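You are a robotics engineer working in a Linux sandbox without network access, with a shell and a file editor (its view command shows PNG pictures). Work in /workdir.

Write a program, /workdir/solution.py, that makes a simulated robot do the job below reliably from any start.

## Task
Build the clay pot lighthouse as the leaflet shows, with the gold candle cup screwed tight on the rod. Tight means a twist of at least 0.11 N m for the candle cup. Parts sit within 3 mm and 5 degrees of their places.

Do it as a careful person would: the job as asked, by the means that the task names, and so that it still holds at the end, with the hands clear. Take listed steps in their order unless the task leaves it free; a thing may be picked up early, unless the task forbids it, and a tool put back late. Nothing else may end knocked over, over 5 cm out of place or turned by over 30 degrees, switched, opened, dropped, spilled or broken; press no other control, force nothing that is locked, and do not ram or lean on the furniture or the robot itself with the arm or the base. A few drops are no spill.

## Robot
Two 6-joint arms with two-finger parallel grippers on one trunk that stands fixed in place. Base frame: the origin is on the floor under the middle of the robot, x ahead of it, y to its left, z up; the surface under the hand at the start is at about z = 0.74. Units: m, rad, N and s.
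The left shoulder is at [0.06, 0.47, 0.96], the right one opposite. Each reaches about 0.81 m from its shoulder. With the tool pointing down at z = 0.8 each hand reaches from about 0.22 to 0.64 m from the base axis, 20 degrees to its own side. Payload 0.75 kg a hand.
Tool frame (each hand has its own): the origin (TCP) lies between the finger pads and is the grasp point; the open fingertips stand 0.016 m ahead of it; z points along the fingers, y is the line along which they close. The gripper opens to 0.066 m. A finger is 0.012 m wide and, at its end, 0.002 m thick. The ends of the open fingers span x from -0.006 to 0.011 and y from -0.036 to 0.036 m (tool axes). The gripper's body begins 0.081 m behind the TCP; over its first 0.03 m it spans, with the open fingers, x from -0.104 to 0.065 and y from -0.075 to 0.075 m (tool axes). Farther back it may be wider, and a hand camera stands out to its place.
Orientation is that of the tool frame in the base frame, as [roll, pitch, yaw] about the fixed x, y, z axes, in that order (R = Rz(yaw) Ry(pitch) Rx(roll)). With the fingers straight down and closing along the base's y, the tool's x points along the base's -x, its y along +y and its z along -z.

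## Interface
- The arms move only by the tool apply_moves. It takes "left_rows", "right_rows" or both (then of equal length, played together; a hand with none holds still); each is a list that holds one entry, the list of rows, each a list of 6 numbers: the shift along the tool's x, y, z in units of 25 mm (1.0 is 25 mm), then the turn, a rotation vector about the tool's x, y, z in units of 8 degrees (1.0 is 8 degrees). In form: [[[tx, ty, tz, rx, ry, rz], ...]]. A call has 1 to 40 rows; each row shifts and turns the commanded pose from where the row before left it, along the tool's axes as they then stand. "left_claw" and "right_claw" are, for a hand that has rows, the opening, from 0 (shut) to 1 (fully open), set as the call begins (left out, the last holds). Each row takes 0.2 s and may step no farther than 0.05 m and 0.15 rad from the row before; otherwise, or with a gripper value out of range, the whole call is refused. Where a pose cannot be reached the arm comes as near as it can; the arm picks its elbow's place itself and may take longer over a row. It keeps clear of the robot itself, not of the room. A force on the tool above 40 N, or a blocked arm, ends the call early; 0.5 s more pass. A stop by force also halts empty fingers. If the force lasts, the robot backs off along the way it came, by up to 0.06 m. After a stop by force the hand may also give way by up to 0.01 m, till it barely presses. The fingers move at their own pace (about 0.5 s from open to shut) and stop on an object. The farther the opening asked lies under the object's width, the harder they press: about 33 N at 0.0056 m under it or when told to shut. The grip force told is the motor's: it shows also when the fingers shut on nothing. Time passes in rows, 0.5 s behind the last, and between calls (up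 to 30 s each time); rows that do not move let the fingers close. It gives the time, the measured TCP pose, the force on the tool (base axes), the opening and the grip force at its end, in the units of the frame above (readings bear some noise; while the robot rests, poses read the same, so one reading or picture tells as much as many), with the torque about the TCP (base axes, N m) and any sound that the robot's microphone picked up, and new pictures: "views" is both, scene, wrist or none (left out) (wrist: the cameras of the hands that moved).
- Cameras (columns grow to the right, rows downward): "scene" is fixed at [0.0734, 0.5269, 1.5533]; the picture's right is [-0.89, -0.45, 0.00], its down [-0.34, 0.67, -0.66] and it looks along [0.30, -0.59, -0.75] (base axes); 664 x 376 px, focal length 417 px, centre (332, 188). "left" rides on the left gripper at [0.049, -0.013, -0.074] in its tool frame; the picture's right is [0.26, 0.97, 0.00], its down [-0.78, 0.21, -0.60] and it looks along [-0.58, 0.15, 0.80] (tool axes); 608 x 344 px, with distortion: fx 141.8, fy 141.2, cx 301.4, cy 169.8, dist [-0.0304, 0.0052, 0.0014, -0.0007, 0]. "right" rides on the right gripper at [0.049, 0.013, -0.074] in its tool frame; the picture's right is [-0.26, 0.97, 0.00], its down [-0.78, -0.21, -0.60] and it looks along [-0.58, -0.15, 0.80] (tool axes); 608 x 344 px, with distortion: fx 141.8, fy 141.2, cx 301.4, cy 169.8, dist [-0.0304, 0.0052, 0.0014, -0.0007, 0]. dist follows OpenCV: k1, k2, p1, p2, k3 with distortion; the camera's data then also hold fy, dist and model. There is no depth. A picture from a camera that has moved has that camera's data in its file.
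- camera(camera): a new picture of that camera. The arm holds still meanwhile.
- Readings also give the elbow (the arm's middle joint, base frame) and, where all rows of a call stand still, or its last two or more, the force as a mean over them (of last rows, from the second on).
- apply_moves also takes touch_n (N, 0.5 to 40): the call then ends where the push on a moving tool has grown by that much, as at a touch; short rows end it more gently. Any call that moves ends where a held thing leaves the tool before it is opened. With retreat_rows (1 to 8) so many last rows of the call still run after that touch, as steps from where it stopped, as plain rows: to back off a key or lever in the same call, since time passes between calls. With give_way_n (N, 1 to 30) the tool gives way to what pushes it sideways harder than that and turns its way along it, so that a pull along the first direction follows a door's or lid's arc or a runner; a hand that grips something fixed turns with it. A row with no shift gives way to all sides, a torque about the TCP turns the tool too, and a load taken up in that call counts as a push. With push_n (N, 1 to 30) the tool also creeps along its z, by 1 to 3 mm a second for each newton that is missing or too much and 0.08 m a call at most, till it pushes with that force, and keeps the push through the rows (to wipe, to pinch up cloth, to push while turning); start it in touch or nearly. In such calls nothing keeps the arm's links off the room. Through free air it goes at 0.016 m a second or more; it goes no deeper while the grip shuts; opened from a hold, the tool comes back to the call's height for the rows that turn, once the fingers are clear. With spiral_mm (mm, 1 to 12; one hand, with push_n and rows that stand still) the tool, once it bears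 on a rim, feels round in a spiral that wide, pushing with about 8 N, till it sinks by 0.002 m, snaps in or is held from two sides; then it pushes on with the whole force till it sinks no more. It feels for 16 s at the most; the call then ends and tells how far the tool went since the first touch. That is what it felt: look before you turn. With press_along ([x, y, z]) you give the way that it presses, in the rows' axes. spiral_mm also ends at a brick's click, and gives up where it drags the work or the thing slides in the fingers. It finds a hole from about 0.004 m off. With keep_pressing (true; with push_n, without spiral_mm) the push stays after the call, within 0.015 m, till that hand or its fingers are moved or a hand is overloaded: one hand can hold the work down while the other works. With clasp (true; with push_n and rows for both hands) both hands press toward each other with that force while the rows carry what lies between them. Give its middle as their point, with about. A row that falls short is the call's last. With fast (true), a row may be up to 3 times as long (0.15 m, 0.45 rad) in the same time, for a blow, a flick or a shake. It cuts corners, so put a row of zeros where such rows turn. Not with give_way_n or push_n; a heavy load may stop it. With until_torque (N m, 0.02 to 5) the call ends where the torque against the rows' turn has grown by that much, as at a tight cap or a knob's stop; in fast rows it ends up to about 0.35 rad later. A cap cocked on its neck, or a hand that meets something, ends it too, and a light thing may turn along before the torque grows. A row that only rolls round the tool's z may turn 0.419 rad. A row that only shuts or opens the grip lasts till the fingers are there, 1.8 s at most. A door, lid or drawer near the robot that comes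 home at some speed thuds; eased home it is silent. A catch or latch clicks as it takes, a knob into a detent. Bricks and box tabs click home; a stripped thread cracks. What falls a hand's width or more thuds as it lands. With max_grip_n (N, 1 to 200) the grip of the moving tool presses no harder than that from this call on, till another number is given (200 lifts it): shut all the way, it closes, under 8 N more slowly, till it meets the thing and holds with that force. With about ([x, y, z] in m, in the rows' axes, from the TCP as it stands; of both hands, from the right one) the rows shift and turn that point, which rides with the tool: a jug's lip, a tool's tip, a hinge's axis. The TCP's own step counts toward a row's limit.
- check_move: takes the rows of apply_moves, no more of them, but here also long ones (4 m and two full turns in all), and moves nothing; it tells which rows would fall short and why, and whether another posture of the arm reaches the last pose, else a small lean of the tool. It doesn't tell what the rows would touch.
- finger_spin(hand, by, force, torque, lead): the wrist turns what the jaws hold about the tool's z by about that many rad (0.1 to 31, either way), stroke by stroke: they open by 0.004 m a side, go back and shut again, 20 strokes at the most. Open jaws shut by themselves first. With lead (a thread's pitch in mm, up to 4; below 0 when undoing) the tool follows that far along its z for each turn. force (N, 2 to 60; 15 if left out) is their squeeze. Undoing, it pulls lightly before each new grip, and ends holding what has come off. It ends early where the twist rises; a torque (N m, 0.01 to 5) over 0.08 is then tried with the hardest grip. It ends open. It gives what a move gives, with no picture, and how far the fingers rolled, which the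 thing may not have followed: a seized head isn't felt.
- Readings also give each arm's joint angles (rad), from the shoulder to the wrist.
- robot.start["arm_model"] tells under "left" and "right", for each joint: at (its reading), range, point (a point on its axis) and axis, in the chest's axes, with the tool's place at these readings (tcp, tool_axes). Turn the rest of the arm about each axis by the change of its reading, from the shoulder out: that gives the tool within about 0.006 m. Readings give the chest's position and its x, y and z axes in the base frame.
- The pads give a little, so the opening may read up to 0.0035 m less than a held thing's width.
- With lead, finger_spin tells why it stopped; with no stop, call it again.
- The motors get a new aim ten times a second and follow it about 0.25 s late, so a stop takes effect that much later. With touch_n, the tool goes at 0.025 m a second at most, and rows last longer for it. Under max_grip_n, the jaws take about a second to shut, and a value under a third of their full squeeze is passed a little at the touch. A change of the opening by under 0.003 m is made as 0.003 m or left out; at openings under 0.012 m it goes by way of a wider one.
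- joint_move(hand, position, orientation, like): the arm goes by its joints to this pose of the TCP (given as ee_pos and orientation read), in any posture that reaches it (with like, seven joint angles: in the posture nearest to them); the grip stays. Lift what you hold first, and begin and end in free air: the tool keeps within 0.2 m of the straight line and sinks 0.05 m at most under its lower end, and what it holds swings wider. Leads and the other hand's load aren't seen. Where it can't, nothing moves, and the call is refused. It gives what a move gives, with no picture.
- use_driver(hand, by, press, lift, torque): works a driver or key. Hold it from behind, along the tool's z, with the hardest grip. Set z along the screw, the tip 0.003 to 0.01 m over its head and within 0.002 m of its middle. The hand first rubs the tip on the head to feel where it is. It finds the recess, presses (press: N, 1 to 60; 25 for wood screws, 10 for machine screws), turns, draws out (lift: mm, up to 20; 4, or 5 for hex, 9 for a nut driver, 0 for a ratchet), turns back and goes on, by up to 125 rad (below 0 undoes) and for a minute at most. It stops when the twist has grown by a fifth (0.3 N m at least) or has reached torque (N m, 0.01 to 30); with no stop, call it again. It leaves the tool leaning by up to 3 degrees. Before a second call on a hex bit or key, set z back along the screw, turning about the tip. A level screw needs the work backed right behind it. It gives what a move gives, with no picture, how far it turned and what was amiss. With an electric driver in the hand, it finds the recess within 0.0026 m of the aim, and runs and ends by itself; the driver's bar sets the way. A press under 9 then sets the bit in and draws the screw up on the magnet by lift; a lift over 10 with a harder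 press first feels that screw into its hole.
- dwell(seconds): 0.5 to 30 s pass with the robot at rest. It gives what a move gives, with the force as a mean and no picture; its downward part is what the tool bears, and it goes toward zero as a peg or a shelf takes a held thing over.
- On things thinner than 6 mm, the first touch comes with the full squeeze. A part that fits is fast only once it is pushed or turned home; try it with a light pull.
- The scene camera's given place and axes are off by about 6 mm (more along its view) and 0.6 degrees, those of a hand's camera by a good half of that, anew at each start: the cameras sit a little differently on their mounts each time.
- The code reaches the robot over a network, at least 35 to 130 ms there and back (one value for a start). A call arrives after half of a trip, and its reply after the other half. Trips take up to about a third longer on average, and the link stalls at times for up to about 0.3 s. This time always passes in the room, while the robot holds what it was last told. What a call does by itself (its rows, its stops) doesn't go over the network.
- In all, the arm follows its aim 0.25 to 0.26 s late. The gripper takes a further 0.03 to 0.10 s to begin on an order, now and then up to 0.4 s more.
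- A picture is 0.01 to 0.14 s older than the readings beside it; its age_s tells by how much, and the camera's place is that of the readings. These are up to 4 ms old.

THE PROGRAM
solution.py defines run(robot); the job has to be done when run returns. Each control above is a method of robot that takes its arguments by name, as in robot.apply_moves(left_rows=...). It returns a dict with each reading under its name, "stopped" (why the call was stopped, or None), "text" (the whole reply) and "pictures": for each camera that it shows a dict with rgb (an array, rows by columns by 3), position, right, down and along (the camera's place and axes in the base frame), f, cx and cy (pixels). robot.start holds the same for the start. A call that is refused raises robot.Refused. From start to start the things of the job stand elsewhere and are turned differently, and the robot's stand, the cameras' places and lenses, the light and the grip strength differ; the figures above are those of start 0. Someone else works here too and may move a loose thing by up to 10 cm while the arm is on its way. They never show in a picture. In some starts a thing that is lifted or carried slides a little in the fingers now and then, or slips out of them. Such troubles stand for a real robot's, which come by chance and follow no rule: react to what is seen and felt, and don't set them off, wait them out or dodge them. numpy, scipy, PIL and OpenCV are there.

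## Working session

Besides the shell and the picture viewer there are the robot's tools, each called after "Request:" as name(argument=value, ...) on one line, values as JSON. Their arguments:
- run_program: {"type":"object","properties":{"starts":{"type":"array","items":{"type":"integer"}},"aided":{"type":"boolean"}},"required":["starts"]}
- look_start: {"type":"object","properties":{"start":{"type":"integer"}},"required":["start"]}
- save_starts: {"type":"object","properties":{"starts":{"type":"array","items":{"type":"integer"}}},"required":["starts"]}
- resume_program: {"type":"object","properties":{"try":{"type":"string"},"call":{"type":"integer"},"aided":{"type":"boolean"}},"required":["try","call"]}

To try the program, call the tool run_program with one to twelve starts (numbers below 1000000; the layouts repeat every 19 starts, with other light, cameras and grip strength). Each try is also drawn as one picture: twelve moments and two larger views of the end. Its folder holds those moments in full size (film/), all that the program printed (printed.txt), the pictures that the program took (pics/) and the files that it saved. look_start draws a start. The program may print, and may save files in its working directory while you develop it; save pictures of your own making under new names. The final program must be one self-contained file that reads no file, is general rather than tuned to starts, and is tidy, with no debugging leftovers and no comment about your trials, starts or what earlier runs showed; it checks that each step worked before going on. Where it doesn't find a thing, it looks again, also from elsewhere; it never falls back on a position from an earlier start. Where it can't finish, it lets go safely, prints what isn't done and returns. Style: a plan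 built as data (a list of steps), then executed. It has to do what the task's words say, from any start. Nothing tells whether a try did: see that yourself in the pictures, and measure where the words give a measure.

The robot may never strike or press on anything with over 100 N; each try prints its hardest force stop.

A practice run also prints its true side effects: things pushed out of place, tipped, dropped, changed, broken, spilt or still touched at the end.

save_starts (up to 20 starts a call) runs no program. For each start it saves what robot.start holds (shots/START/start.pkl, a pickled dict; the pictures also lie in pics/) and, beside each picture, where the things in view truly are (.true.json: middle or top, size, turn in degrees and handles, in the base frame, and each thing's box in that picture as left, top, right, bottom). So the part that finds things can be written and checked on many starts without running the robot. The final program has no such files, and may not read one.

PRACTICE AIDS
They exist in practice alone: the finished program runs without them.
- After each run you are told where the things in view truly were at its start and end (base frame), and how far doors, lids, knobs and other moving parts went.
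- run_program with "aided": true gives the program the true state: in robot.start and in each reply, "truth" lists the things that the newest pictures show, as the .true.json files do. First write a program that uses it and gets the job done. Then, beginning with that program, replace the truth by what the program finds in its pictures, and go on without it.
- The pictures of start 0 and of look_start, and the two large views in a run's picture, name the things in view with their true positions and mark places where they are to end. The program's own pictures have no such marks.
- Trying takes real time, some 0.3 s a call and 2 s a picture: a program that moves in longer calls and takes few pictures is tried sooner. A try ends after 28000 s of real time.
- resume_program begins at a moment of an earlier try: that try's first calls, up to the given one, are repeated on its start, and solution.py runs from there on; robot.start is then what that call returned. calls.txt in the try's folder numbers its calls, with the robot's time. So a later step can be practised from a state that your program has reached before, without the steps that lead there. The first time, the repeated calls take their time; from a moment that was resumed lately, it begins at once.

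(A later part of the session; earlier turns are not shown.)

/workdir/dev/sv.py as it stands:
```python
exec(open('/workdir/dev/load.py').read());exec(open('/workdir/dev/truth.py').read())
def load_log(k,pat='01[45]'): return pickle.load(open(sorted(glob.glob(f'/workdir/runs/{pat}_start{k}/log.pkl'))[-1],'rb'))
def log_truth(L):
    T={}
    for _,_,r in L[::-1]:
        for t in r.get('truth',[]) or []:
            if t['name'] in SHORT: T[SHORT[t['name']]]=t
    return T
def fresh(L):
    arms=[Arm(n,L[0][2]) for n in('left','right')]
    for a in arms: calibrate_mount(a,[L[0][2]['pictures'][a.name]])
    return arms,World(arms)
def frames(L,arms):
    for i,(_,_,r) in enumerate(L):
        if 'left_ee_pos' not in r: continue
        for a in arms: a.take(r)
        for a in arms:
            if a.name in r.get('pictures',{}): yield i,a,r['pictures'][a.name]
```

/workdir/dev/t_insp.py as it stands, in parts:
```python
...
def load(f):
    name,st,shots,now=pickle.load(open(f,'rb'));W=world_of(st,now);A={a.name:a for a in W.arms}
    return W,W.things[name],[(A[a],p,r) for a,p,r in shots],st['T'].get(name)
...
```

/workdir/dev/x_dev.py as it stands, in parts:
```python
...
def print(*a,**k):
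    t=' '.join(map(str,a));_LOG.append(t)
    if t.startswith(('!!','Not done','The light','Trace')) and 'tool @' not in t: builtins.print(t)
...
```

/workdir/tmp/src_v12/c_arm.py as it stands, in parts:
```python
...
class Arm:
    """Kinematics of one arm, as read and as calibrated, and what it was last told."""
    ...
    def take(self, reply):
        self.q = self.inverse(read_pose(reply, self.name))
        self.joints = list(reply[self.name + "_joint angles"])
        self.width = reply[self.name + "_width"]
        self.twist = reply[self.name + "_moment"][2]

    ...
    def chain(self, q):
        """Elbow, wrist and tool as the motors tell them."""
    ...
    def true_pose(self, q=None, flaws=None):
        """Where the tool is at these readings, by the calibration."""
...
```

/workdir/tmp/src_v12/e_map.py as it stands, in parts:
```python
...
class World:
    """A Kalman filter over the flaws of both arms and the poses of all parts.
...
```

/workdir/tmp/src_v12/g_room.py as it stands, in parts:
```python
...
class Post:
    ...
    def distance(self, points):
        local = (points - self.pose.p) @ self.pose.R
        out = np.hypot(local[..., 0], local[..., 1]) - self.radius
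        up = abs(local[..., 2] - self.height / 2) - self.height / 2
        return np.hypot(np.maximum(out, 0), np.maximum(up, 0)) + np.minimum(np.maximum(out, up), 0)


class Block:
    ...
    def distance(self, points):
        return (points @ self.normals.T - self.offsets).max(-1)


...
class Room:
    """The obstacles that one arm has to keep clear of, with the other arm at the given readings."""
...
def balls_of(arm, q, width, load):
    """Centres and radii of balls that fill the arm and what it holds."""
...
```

Request:
run_program(starts=[61,231,246,247,248,249,250,251], aided=true)

```text
start 61: the program ran to its end; ended at 1062 s after 744 calls; force stops 0; side effects: none; picture: runs/042_start61/film.png
truly, at the start (base frame, m): lighthouse base middle [0.372, -0.097, 0.83], turned -46.0 degrees; large red pot middle [0.304, 0.204, 0.774], turned 5.0 degrees; medium white pot middle [0.291, -0.304, 0.773], turned 3.0 degrees; small blue pot middle [0.5, 0.093, 0.769], turned -88.0 degrees; gallery saucer middle [0.426, -0.31, 0.755], turned -19.0 degrees; battery candle middle [0.526, -0.323, 0.765], turned 109.0 degrees; lantern tube middle [0.406, 0.068, 0.779], turned 26.0 degrees; lighthouse roof middle [0.365, -0.469, 0.761], turned 71.0 degrees; candle cup middle [0.502, -0.01, 0.76], turned 153.0 degrees; lighthouse project board middle [0.473, -0.066, 0.744], turned -87.0 degrees; lighthouse leaflet middle [0.647, -0.058, 0.882], turned -87.0 degrees; teal t-shirt middle [0.428, -0.639, 0.772], its own corners (two of the hem, then the upper outer ends) [[0.403, -0.666, 0.741], [0.413, -0.607, 0.741], [0.398, -0.548, 0.741], [0.472, -0.683, 0.741]], the middle of its top edge [0.443, -0.615, 0.801], 19% lying open
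truly, at the end (base frame, m): lighthouse base middle [0.368, -0.115, 0.83], turned -68.0 degrees; large red pot middle [0.367, -0.115, 0.797], turned -145.0 degrees; medium white pot middle [0.369, -0.115, 0.841], turned 1.0 degrees; small blue pot middle [0.368, -0.115, 0.877], turned -102.0 degrees; gallery saucer middle [0.368, -0.113, 0.903], turned 59.0 degrees; lantern tube middle [0.369, -0.114, 0.931], turned 16.0 degrees; lighthouse roof middle [0.369, -0.114, 0.976], turned 120.0 degrees; teal t-shirt middle [0.428, -0.639, 0.772], its own corners (two of the hem, then the upper outer ends) [[0.403, -0.666, 0.741], [0.413, -0.607, 0.741], [0.398, -0.548, 0.741], [0.472, -0.683, 0.741]], the middle of its top edge [0.443, -0.615, 0.801], 19% lying open; lighthouse project board middle [0.473, -0.066, 0.744], turned -87.0 degrees
!! drop saucer from [ 0.383 -0.118  0.949] at 14/15 base [ 0.367 -0.104] -> [0.483, -0.209, 0.755] tilt 0
!! drop roof from [ 0.492 -0.256  0.976] at 12/21 base [ 0.363 -0.12 ] -> [0.51, -0.247, 0.77] tilt 0
The lighthouse is built.

start 231: the program ran to its end; ended at 1149 s after 758 calls; force stops 0; side effects: none; picture: runs/042_start231/film.png
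truly, at the start (base frame, m): lighthouse base middle [0.406, 0.086, 0.83], turned 62.0 degrees; large red pot middle [0.552, 0.217, 0.777], turned -101.0 degrees; medium white pot middle [0.485, -0.147, 0.773], turned 141.0 degrees; small blue pot middle [0.411, 0.227, 0.769], turned -82.0 degrees; gallery saucer middle [0.552, -0.246, 0.755], turned 7.0 degrees; battery candle middle [0.344, -0.291, 0.761], turned -112.0 degrees; lantern tube middle [0.57, 0.13, 0.779], turned 167.0 degrees; lighthouse roof middle [0.422, -0.05, 0.77], turned 109.0 degrees; candle cup middle [0.403, 0.294, 0.751], turned 85.0 degrees; lighthouse project board middle [0.538, -0.014, 0.744], turned -89.0 degrees; lighthouse leaflet middle [0.712, -0.013, 0.882], turned -89.0 degrees
truly, at the end (base frame, m): lighthouse base middle [0.39, 0.087, 0.83], turned 37.0 degrees; large red pot middle [0.39, 0.086, 0.797], turned -167.0 degrees; medium white pot middle [0.39, 0.086, 0.841], turned -173.0 degrees; small blue pot middle [0.391, 0.087, 0.877], turned -124.0 degrees; lantern tube middle [0.391, 0.087, 0.931], turned 150.0 degrees; lighthouse roof middle [0.321, -0.111, 0.77], turned -73.0 degrees; teal t-shirt middle [0.478, -0.539, 0.772], its own corners (two of the hem, then the upper outer ends) [[0.453, -0.566, 0.741], [0.463, -0.507, 0.741], [0.448, -0.448, 0.741], [0.522, -0.583, 0.741]], the middle of its top edge [0.493, -0.515, 0.801], 19% lying open
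!! drop saucer from [ 0.524 -0.164  0.911] at 9/20 base [0.408 0.083] -> [0.522, -0.16, 0.755] tilt 0
!! drop roof from [0.398 0.037 0.983] at 11/14 base [0.394 0.085] -> [0.322, -0.113, 0.766] tilt 128
!! put the roof on the tube: the roof cannot be set down as it is held @718
!! put the roof on the tube: right hand out of reach, approached as far as the arm can @732
Not done: put the roof on the tube; draw the hands back

start 246: the program ran to its end; ended at 1397 s after 949 calls; force stops 0; side effects: none; picture: runs/042_start246/film.png
truly, at the start (base frame, m): lighthouse base middle [0.43, -0.008, 0.83], turned -90.0 degrees; large red pot middle [0.494, 0.207, 0.777], turned -94.0 degrees; medium white pot middle [0.381, -0.134, 0.773], turned -176.0 degrees; small blue pot middle [0.419, 0.325, 0.76], turned 127.0 degrees; gallery saucer middle [0.416, -0.345, 0.746], turned -83.0 degrees; battery candle middle [0.294, -0.042, 0.765], turned -178.0 degrees; lantern tube middle [0.407, 0.19, 0.779], turned 166.0 degrees; lighthouse roof middle [0.514, -0.24, 0.77], turned -61.0 degrees; candle cup middle [0.315, 0.263, 0.756], turned 9.0 degrees; lighthouse project board middle [0.51, -0.008, 0.744], turned -90.0 degrees; lighthouse leaflet middle [0.684, -0.008, 0.882], turned -90.0 degrees
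truly, at the end (base frame, m): lighthouse base middle [0.368, 0.061, 0.83], turned -99.0 degrees; large red pot middle [0.368, 0.062, 0.797], turned -100.0 degrees; medium white pot middle [0.368, 0.06, 0.841], turned 127.0 degrees; small blue pot middle [0.369, 0.06, 0.877], turned 80.0 degrees; gallery saucer middle [0.369, 0.06, 0.903], turned -149.0 degrees; lantern tube middle [0.369, 0.06, 0.931], turned 152.0 degrees; lighthouse roof middle [0.369, 0.06, 0.976], turned -76.0 degrees; teal t-shirt middle [0.478, -0.539, 0.772], its own corners (two of the hem, then the upper outer ends) [[0.453, -0.566, 0.741], [0.463, -0.507, 0.741], [0.448, -0.448, 0.741], [0.522, -0.583, 0.741]], the middle of its top edge [0.493, -0.515, 0.801], 19% lying open
!! put on the red pot: stopped in row 9 (left hand): the held thing left the tool; the commanded pose is now the measured one @64
!! drop saucer from [ 0.455 -0.178  0.886] at 11/22 base [0.372 0.053] -> [0.455, -0.178, 0.755] tilt 0
!! start the cup on the rod: stopped in row 10 (left hand): the held thing left the tool; the commanded pose is now the measured one @353
!! drop roof from [0.359 0.044 0.998] at 22/25 base [0.368 0.059] -> [0.359, 0.045, 0.983] tilt 0
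The lighthouse is built.

start 247: the program ran to its end; ended at 1222 s after 838 calls; force stops 0; side effects: none; picture: runs/042_start247/film.png
truly, at the start (base frame, m): lighthouse base middle [0.48, -0.008, 0.83], turned -90.0 degrees; large red pot middle [0.46, 0.223, 0.777], turned -122.0 degrees; medium white pot middle [0.347, -0.324, 0.764], turned -108.0 degrees; small blue pot middle [0.595, 0.239, 0.769], turned -84.0 degrees; gallery saucer middle [0.563, -0.274, 0.754], turned 21.0 degrees; battery candle middle [0.361, -0.005, 0.765], turned 52.0 degrees; lantern tube middle [0.361, 0.087, 0.779], turned 3.0 degrees; lighthouse roof middle [0.443, -0.208, 0.77], turned 10.0 degrees; candle cup middle [0.441, 0.329, 0.751], turned -174.0 degrees; lighthouse project board middle [0.56, -0.008, 0.744], turned -90.0 degrees; lighthouse leaflet middle [0.734, -0.008, 0.882], turned -90.0 degrees; teal t-shirt middle [0.528, -0.539, 0.772], its own corners (two of the hem, then the upper outer ends) [[0.503, -0.566, 0.741], [0.513, -0.507, 0.741], [0.498, -0.448, 0.741], [0.572, -0.583, 0.741]], the middle of its top edge [0.543, -0.515, 0.801], 19% lying open
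truly, at the end (base frame, m): lighthouse base middle [0.411, -0.103, 0.83], turned -128.0 degrees; large red pot middle [0.411, -0.104, 0.797], turned 126.0 degrees; medium white pot middle [0.411, -0.104, 0.841], turned -123.0 degrees; small blue pot middle [0.411, -0.104, 0.877], turned -105.0 degrees; gallery saucer middle [0.412, -0.104, 0.903], turned -24.0 degrees; lantern tube middle [0.412, -0.103, 0.931], turned -10.0 degrees; lighthouse roof middle [0.412, -0.103, 0.976], turned 89.0 degrees; teal t-shirt middle [0.528, -0.539, 0.772], its own corners (two of the hem, then the upper outer ends) [[0.503, -0.566, 0.741], [0.513, -0.507, 0.741], [0.498, -0.448, 0.741], [0.572, -0.583, 0.741]], the middle of its top edge [0.543, -0.515, 0.801], 19% lying open
!! put on the white pot: stopped in row 7 (right hand): the held thing left the tool; the commanded pose is now the measured one @106
!! drop saucer from [ 0.481 -0.159  0.923] at 11/16 base [ 0.415 -0.087] -> [0.472, -0.16, 0.755] tilt 0
!! drop roof from [ 0.422 -0.113  0.989] at 11/12 base [ 0.414 -0.097] -> [0.427, -0.107, 0.983] tilt 0
The lighthouse is built.

start 248: the program ran to its end; ended at 1129 s after 782 calls; force stops 0; side effects: none; picture: runs/042_start248/film.png
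truly, at the start (base frame, m): lighthouse base middle [0.476, 0.017, 0.83], turned -71.0 degrees; large red pot middle [0.509, 0.165, 0.777], turned 144.0 degrees; medium white pot middle [0.364, 0.152, 0.773], turned 1.0 degrees; small blue pot middle [0.431, -0.106, 0.769], turned -24.0 degrees; gallery saucer middle [0.472, -0.364, 0.746], turned 171.0 degrees; battery candle middle [0.542, -0.267, 0.765], turned 84.0 degrees; lantern tube middle [0.313, 0.263, 0.777], turned 11.0 degrees; lighthouse roof middle [0.468, -0.187, 0.77], turned -5.0 degrees; candle cup middle [0.466, 0.345, 0.751], turned 17.0 degrees; lighthouse project board middle [0.51, -0.008, 0.744], turned -90.0 degrees; lighthouse leaflet middle [0.684, -0.008, 0.882], turned -90.0 degrees
truly, at the end (base frame, m): lighthouse base middle [0.322, -0.032, 0.83], turned -124.0 degrees; large red pot middle [0.321, -0.033, 0.797], turned 160.0 degrees; medium white pot middle [0.322, -0.032, 0.841], turned -44.0 degrees; small blue pot middle [0.322, -0.031, 0.877], turned -39.0 degrees; gallery saucer middle [0.322, -0.031, 0.903], turned -171.0 degrees; lantern tube middle [0.322, -0.031, 0.931], turned 58.0 degrees; lighthouse roof middle [0.322, -0.031, 0.976], turned 17.0 degrees; teal t-shirt middle [0.478, -0.538, 0.772], its own corners (two of the hem, then the upper outer ends) [[0.453, -0.566, 0.741], [0.464, -0.507, 0.741], [0.448, -0.448, 0.741], [0.523, -0.583, 0.741]], the middle of its top edge [0.493, -0.515, 0.801], 19% lying open
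!! put on the red pot: stopped in row 6 (left hand): the held thing left the tool; the commanded pose is now the measured one @69
!! drop saucer from [ 0.323 -0.027  0.94 ] at 19/19 base [ 0.322 -0.026] -> [0.326, -0.02, 0.903] tilt 0
!! drop roof from [ 0.334 -0.052  0.99 ] at 10/11 base [ 0.319 -0.038] -> [0.335, -0.046, 0.983] tilt 0
The lighthouse is built.

start 249: the program ran to its end; ended at 601 s after 345 calls; force stops 0; side effects: none; picture: runs/042_start249/film.png
truly, at the start (base frame, m): lighthouse base middle [0.425, -0.043, 0.83], turned -91.0 degrees; large red pot middle [0.504, 0.201, 0.777], turned 145.0 degrees; medium white pot middle [0.358, -0.183, 0.773], turned -37.0 degrees; small blue pot middle [0.308, -0.061, 0.769], turned 45.0 degrees; gallery saucer middle [0.47, -0.197, 0.755], turned 23.0 degrees; battery candle middle [0.532, -0.391, 0.756], turned 174.0 degrees; lantern tube middle [0.391, 0.116, 0.779], turned 28.0 degrees; lighthouse roof middle [0.414, -0.385, 0.761], turned -23.0 degrees; candle cup middle [0.402, 0.251, 0.751], turned -112.0 degrees; lighthouse project board middle [0.505, -0.044, 0.744], turned -91.0 degrees; lighthouse leaflet middle [0.678, -0.046, 0.882], turned -91.0 degrees
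truly, at the end (base frame, m): lighthouse base middle [0.412, -0.072, 0.83], turned -91.0 degrees; large red pot middle [0.411, -0.073, 0.797], turned 68.0 degrees; medium white pot middle [0.411, -0.073, 0.841], turned -29.0 degrees; small blue pot middle [0.412, -0.072, 0.877], turned 35.0 degrees; gallery saucer middle [0.431, -0.13, 0.768], turned 4.0 degrees; battery candle middle [0.532, -0.391, 0.756], turned 174.0 degrees; lantern tube middle [0.391, 0.116, 0.779], turned 28.0 degrees; lighthouse roof middle [0.414, -0.385, 0.761], turned -23.0 degrees; candle cup middle [0.402, 0.251, 0.751], turned -112.0 degrees; teal t-shirt middle [0.478, -0.589, 0.772], its own corners (two of the hem, then the upper outer ends) [[0.453, -0.616, 0.741], [0.463, -0.557, 0.741], [0.448, -0.498, 0.741], [0.522, -0.633, 0.741]], the middle of its top edge [0.493, -0.565, 0.801], 19% lying open
!! drop saucer from [ 0.435 -0.124  0.928] at 9/12 base [ 0.415 -0.073] -> [0.431, -0.13, 0.768] tilt 152
!! put on the saucer: the saucer cannot be reached @254
!! put on the saucer: the saucer cannot be reached @275
!! put on the saucer: the saucer cannot be reached @296
!! put on the saucer: the saucer cannot be reached @317
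!! put on the saucer: the saucer cannot be reached @338
Not done: put on the saucer; start the cup on the rod; screw the cup tight; put the candle in the cup; put the tube over the candle; put the roof on the tube; draw the hands back

start 250: the program ran to its end; ended at 1224 s after 852 calls; force stops 0; side effects: none; picture: runs/042_start250/film.png
truly, at the start (base frame, m): lighthouse base middle [0.406, 0.086, 0.83], turned 62.0 degrees; large red pot middle [0.552, 0.217, 0.777], turned -101.0 degrees; medium white pot middle [0.485, -0.147, 0.773], turned 141.0 degrees; small blue pot middle [0.411, 0.227, 0.769], turned -82.0 degrees; gallery saucer middle [0.552, -0.246, 0.755], turned 7.0 degrees; battery candle middle [0.344, -0.291, 0.761], turned -112.0 degrees; lantern tube middle [0.57, 0.13, 0.779], turned 167.0 degrees; lighthouse roof middle [0.422, -0.05, 0.77], turned 109.0 degrees; candle cup middle [0.403, 0.294, 0.751], turned 85.0 degrees; lighthouse project board middle [0.538, -0.014, 0.744], turned -89.0 degrees; lighthouse leaflet middle [0.712, -0.013, 0.882], turned -89.0 degrees
truly, at the end (base frame, m): lighthouse base middle [0.413, 0.104, 0.83], turned 29.0 degrees; large red pot middle [0.412, 0.104, 0.797], turned -150.0 degrees; medium white pot middle [0.413, 0.104, 0.841], turned 174.0 degrees; small blue pot middle [0.413, 0.104, 0.877], turned -129.0 degrees; gallery saucer middle [0.414, 0.105, 0.903], turned 57.0 degrees; lantern tube middle [0.414, 0.104, 0.931], turned 154.0 degrees; lighthouse roof middle [0.414, 0.105, 0.976], turned 120.0 degrees; teal t-shirt middle [0.478, -0.539, 0.772], its own corners (two of the hem, then the upper outer ends) [[0.453, -0.566, 0.741], [0.463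, -0.507, 0.741], [0.448, -0.448, 0.741], [0.522, -0.583, 0.741]], the middle of its top edge [0.493, -0.515, 0.801], 19% lying open
!! drop saucer from [0.41  0.086 0.939] at 20/20 base [0.409 0.085] -> [0.406, 0.087, 0.903] tilt 0
!! drop roof from [ 0.411 -0.033  0.908] at 4/13 base [0.415 0.103] -> [0.409, -0.032, 0.77] tilt 0
!! put the roof on the tube: stopped in row 4 (left hand): the held thing left the tool; the commanded pose is now the measured one @674
!! put the roof on the tube: the roof does not sit at its place @750
!! put the roof on the tube: the roof does not sit at its place @801
The lighthouse is built.

start 251: the program ran to its end; ended at 1072 s after 738 calls; force stops 0; side effects: none; picture: runs/042_start251/film.png
truly, at the start (base frame, m): lighthouse base middle [0.372, -0.097, 0.83], turned -46.0 degrees; large red pot middle [0.304, 0.204, 0.774], turned 5.0 degrees; medium white pot middle [0.291, -0.304, 0.773], turned 3.0 degrees; small blue pot middle [0.5, 0.093, 0.769], turned -88.0 degrees; gallery saucer middle [0.426, -0.31, 0.755], turned -19.0 degrees; battery candle middle [0.526, -0.323, 0.765], turned 109.0 degrees; lantern tube middle [0.406, 0.068, 0.779], turned 26.0 degrees; lighthouse roof middle [0.365, -0.469, 0.761], turned 71.0 degrees; candle cup middle [0.502, -0.01, 0.76], turned 153.0 degrees; lighthouse project board middle [0.473, -0.066, 0.744], turned -87.0 degrees; lighthouse leaflet middle [0.647, -0.058, 0.882], turned -87.0 degrees; teal t-shirt middle [0.428, -0.639, 0.772], its own corners (two of the hem, then the upper outer ends) [[0.403, -0.666, 0.741], [0.413, -0.607, 0.741], [0.398, -0.548, 0.741], [0.472, -0.683, 0.741]], the middle of its top edge [0.443, -0.615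, 0.801], 19% lying open
truly, at the end (base frame, m): lighthouse base middle [0.369, -0.11, 0.83], turned -61.0 degrees; large red pot middle [0.369, -0.11, 0.797], turned -138.0 degrees; medium white pot middle [0.368, -0.111, 0.841], turned 5.0 degrees; small blue pot middle [0.369, -0.111, 0.877], turned -96.0 degrees; gallery saucer middle [0.368, -0.111, 0.903], turned -11.0 degrees; lantern tube middle [0.369, -0.11, 0.931], turned 18.0 degrees; lighthouse roof middle [0.369, -0.111, 0.976], turned 117.0 degrees; teal t-shirt middle [0.428, -0.639, 0.772], its own corners (two of the hem, then the upper outer ends) [[0.403, -0.666, 0.741], [0.413, -0.607, 0.741], [0.398, -0.548, 0.741], [0.472, -0.683, 0.741]], the middle of its top edge [0.443, -0.615, 0.801], 19% lying open; lighthouse project board middle [0.473, -0.066, 0.744], turned -87.0 degrees
truly, parts that move: door lever turns from 0 (shut) to 40 (open) degrees: -0 at the start, -0 to -0 on the way, -0 at the end
!! put on the white pot: the white is not where it was @81
!! drop saucer from [ 0.452 -0.201  0.978] at 8/15 base [ 0.365 -0.102] -> [0.459, -0.195, 0.755] tilt 0
!! drop roof from [ 0.503 -0.292  0.963] at 14/25 base [ 0.364 -0.114] -> [0.53, -0.271, 0.77] tilt 0
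The lighthouse is built.
```

```bash
cd /workdir && awk '/drop roof/{c=1} c' runs/042_start231/dev.txt | grep -av "^   look\|trim\|vs base" | cut -c1-210; echo; awk '/drop saucer/{c=1} c' runs/042_start249/dev.txt | grep -av "^   look\|trim\|vs base" | head -14 | cut -c1-210;  echo; awk '/drop roof/{c=1} c' runs/042_start250/dev.txt | grep -av "^   look\|trim\|vs base" | head -40 | cut -c1-210
```

```text
!! drop roof from [0.398 0.037 0.983] at 11/14 base [0.394 0.085] -> [0.322, -0.113, 0.766] tilt 128
!! put the roof on the tube: the held thing left the tool @643
Could not put the roof on the tube: the held thing left the tool
== 10 put the roof on the tube @648 t=933.8
  seated False roof [0.2 0.0 0.0] tilt 0.1 upset True [-85.0 -197.0 -64.0] 128
  seated False roof [-0.4 -0.1 0.0] tilt 0.1 upset True [-85.0 -197.0 -64.0] 128
  inspect roof @660-686 true [0.305, -0.11, 0.766] tilt 128 est [ 0.305 -0.114  0.767] tilt 123
  pick roof right lean 120 lam -120 tool 5 tilt 123 q [ 0.982  0.531  1.788  0.001  0.746 -0.589] score 1.39 @686
  inspect roof @696-706 true [0.305, -0.11, 0.766] tilt 128 est [ 0.306 -0.114  0.768] tilt 123
  pick roof right lean 120 lam -120 tool 5 tilt 123 q [ 0.974  0.525  1.796  0.02   0.74  -0.62 ] score 1.39 @706
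  set_down roof [ 0.321 -0.084  0.772] tilt 66 @718
!! put the roof on the tube: the roof cannot be set down as it is held @718
Could not put the roof on the tube: the roof cannot be set down as it is held
== 10 put the roof on the tube @720 t=1093.2
  set_down roof [ 0.332 -0.115  0.772] tilt 66 @720
   dip True moved [-0.9 1.8 -1.8] left -0.7 @729
   release roof foot 22.2 true [0.734, 0.828] @729
   # 732 apply_moves {'right hand out of reach, approached as far as the arm can': "row 5 (row 5: the arm would meet the robot's body; short by 0.008 m and 0.0 rad)"}
!! put the roof on the tube: right hand out of reach, approached as far as the arm can @732
Could not put the roof on the tube: right hand out of reach, approached as far as the arm can
   # 738 apply_moves {'right hand out of reach, approached as far as the arm can': "row 2 (row 2: the arm would meet the robot's body; short by 0.007 m and 0.0 rad)"}
Could not put the roof on the tube: right hand out of reach, approached as far as the arm can
   # 744 apply_moves {'right hand out of reach, approached as far as the arm can': "row 2 (row 2: the arm would meet the robot's body; short by 0.005 m and 0.0 rad)"}
Could not put the roof on the tube: right hand out of reach, approached as far as the arm can
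   # 750 apply_moves {'right hand out of reach, approached as far as the arm can': "row 2 (row 2: the arm would meet the robot's body; short by 0.003 m and 0.0 rad)"}
Could not put the roof on the tube: right hand out of reach, approached as far as the arm can
   # 756 apply_moves {'right hand out of reach, approached as far as the arm can': "row 2 (row 2: the arm would meet the robot's body; short by 0.005 m and 0.0 rad)"}
Not done: put the roof on the tube; draw the hands back

!! drop saucer from [ 0.435 -0.124  0.928] at 9/12 base [ 0.415 -0.073] -> [0.431, -0.13, 0.768] tilt 152
!! put on the saucer: the held thing left the tool @203
Could not put on the saucer: the held thing left the tool
== 5 put on the saucer @208 t=315.9
  seated False saucer [-0.1 0.4 0.0] tilt 0.1 upset True [19.0 -58.0 -62.0] 152
  seated False saucer [0.1 0.3 -0.0] tilt 0.1 upset True [19.0 -58.0 -62.0] 152
  inspect saucer @222-254 true [0.431, -0.13, 0.768] tilt 152 est [ 0.433 -0.131  0.768] tilt 153
!! put on the saucer: the saucer cannot be reached @254
Could not put on the saucer: the saucer cannot be reached
== 5 put on the saucer @259 t=418.4
  inspect saucer @259-275 true [0.431, -0.13, 0.768] tilt 152 est [ 0.433 -0.132  0.768] tilt 153
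!! put on the saucer: the saucer cannot be reached @275
Could not put on the saucer: the saucer cannot be reached
== 5 put on the saucer @280 t=462.9

!! drop roof from [ 0.411 -0.033  0.908] at 4/13 base [0.415 0.103] -> [0.409, -0.032, 0.77] tilt 0
!! put the roof on the tube: the held thing left the tool @629
Could not put the roof on the tube: the held thing left the tool
== 10 put the roof on the tube @634 t=890.2
  inspect roof @634-648 true [0.409, -0.032, 0.77] tilt 0 est [ 0.41  -0.032  0.77 ] tilt 0
  pick roof left lean 20 lam 20 tool 20 tilt 0 q [ 0.969  0.875  1.13  -0.029  0.799  0.078] score 1.82 @648
   # 674 apply_moves {'stopped': 'stopped in row 4 (left hand): the held thing left the tool; the commanded pose is now the measured one', 'stopped in row 4 (left hand)': 'the held thing left the tool; the comm
!! put the roof on the tube: stopped in row 4 (left hand): the held thing left the tool; the commanded pose is now the measured one @674
Could not put the roof on the tube: stopped in row 4 (left hand): the held thing left the tool; the commanded pose is now the measured one
== 10 put the roof on the tube @680 t=977.0
  seated False roof [1.3 -1.8 0.8] tilt 0.6 upset True [0.0 1.0 146.0] 0
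  seated False roof [-5.1 -5.3 -1.0] tilt 1.9 upset False [0.0 1.0 146.0] 0
  inspect roof @696-712 true [0.412, 0.105, 0.976] tilt 0 est [0.416 0.104 0.974] tilt 1
  pick roof left lean 15 lam 15 tool 15 tilt 1 q [ 0.825  0.338  1.339 -0.059  1.21   0.106] score 1.99 @712
   dip True moved [-1.5 0.8 -12.3] left -1.4 @742
   release roof foot 206.9 true [0.956, 1.0] @745
  seated False roof [-2.0 -1.1 -1.1] tilt 2.0 upset False [0.0 1.0 146.0] 0
!! put the roof on the tube: the roof does not sit at its place @750
Could not put the roof on the tube: the roof does not sit at its place
== 10 put the roof on the tube @754 t=1096.1
  pick roof left lean 15 lam 15 tool 15 tilt 1 q [ 0.821  0.345  1.325 -0.057  1.225  0.103] score 1.99 @754
   dip True moved [-1.2 -0.3 -16.6] left -3.9 @791
   release roof foot 206.8 true [0.956, 1.0] @796
  seated False roof [-1.6 -2.2 -1.2] tilt 2.0 upset False [0.0 0.0 146.0] 0
!! put the roof on the tube: the roof does not sit at its place @801
Could not put the roof on the tube: the roof does not sit at its place
== 10 put the roof on the tube @805 t=1160.7
  pick roof left lean 15 lam 15 tool 15 tilt 1 q [ 0.821  0.348  1.319 -0.055  1.226  0.103] score 1.99 @805
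   dip True moved [-0.1 0.0 -14.0] left -3.8 @840
   release roof foot 206.1 true [0.955, 0.999] @843
  seated True roof [-1.0 -1.5 -1.3] tilt 2.1 upset False [1.0 1.0 146.0] 0
  truth red[-1.0 0.0]z20t0 white[0.0 0.0]z68t0 blue[0.0 0.0]z108t0 saucer[1.0 1.0]z148t0 cup[0.0 0.0]z152t0 candle[-1.0 1.0]z169t0 tube[1.0 0.0]z152t0 roof[1.0 1.0]z206t0 | err bas5 red4 whi4 blu4 sau4 cup4 can
== 11 draw the hands back @848 t=1216.4
  truth red[-1.0 0.0]z20t0 white[0.0 0.0]z68t0 blue[0.0 0.0]z108t0 saucer[1.0 1.0]z148t0 cup[0.0 0.0]z152t0 candle[-1.0 1.0]z169t0 tube[1.0 0.0]z152t0 roof[1.0 1.0]z206t0 | err bas5 red4 whi4 blu4 sau4 cup4 can
The lighthouse is built.
```

```bash
cd /workdir && cat dev/state.py; cat src/a_geom.py | sed -n 1,119p | grep -n "def \|class " ; cat > tmp/f8.py <<'EOF'
exec(open('/workdir/dev/sv.py').read())
L=pickle.load(open('/workdir/runs/042_start231/log.pkl','rb'));arms=[Arm(n,L[0][2]) for n in('left','right')];W=World(arms);a=arms[1]
for i in (729,731,732,738,744,756):
    for b in arms: b.take(L[i][2])
    R=Room(W,a);c,r=balls_of(a,a.q,a.width,[]);d=R.solids[0].distance(c)-r;k=d.argmin()
    print(i,a.q,'tcp',a.true_pose().p,'axis',a.true_pose().axis,'stand gap %.3f'%d[k],k,c[k],'wrist',a.chain(a.q)[1],'elbow',a.chain(a.q)[0])
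EOF
python3 tmp/f8.py; grep -ah "meet the robot" runs/*/dev.txt runs/*/printed.txt | cut -c1-60 | wc -l; grep -al "meet the robot" runs/*/dev.txt runs/*/printed.txt
```

```text
# state.py run:step[:experiment[:call]] ... -> tmp/state.py ; prints the calls to resume at
import sys,pickle,base64,zlib,os
exec(open('/workdir/dev/cmds.py').read().split("if __name__")[0])
out={}
for spec in sys.argv[1:]:
    run,step,*more=spec.split(':');step=int(step)
    n,st=pickle.load(open(f'/workdir/runs/{run}/states.pkl','rb'))[step];st=pickle.loads(st)
    L=pickle.load(open(f'/workdir/runs/{run}/log.pkl','rb'))
    if len(more)>1:
        n=int(more[1])
        for d in commands(run):
            if d['i']<=n:
                k=d['arm'].name=='right';a=list(st['arms'][k]);p=d['arm'].forward(d['c1']);a[2]=(p.p,p.R);st['arms'][k]=tuple(a)
    clock=L[n][2]['clock'];out['%.1f'%clock]=base64.b64encode(zlib.compress(pickle.dumps((step,st,more[0] if more else None))))
    rows=[l for l in open(f'/workdir/runs/{run}/calls.txt')]
    print(spec,'own call',n,'clock',clock,[l.strip()[:60] for l in rows if '%.1f'%clock in l][:2])
open('/workdir/tmp/state.py','w').write('\nSTATES=%r\n'%out)
20:def unit(v):
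24:def length(v):
28:def distances(points, p):
33:def rot(w):
37:def rotvec(R):
41:def rot_y(a):
46:def rot_z(a):
51:def skew(v):
55:def angle(a, b):
59:def swing(a, b):
64:def across(axis):
70:def heading(azimuth):
74:def tilted(tilt, way):
79:def tool_axes(azimuth, lean):
85:class Pose:
89:    def __call__(self, points):
92:    def __matmul__(self, other):
95:    def inverse(self):
98:    def shifted(self, d):
101:    def nudged(self, twist):
104:    def to(self, other):
109:    def axis(self):
113:def upright(p, axis=UP):
117:def carry_over(lever):
729 [ 1.254  0.943  1.373 -0.816  1.51  -0.869] tcp [ 0.327 -0.121  0.776] axis [ 0.56  -0.625 -0.544] stand gap 0.007 36 [0.215 0.003 0.884] wrist [0.215 0.003 0.884] elbow [ 0.147 -0.206  1.088]
731 [ 1.255  0.942  1.375 -0.812  1.516 -0.859] tcp [ 0.326 -0.123  0.776] axis [ 0.557 -0.63  -0.542] stand gap 0.007 36 [0.215 0.003 0.884] wrist [0.215 0.003 0.884] elbow [ 0.146 -0.206  1.088]
732 [ 1.285  0.937  1.332 -0.789  1.584 -0.875] tcp [ 0.313 -0.112  0.791] axis [ 0.55  -0.644 -0.531] stand gap 0.001 33 [ 0.217 -0.022  0.78 ] wrist [0.203 0.016 0.897] elbow [ 0.138 -0.204  1.09 ]
738 [ 1.283  0.937  1.319 -0.776  1.622 -0.873] tcp [ 0.311 -0.115  0.796] axis [ 0.531 -0.669 -0.519] stand gap 0.002 33 [ 0.218 -0.022  0.784] wrist [0.205 0.018 0.9  ] elbow [ 0.139 -0.204  1.089]
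744 [ 1.283  0.941  1.305 -0.764  1.661 -0.871] tcp [ 0.308 -0.118  0.8  ] axis [ 0.513 -0.694 -0.505] stand gap 0.002 33 [ 0.218 -0.022  0.786] wrist [0.206 0.021 0.901] elbow [ 0.139 -0.204  1.089]
756 [ 1.283  0.949  1.267 -0.742  1.75  -0.869] tcp [ 0.302 -0.122  0.811] axis [ 0.474 -0.744 -0.472] stand gap 0.002 33 [ 0.218 -0.021  0.792] wrist [0.207 0.027 0.906] elbow [ 0.139 -0.203  1.086]
5
runs/042_start231/dev.txt
```

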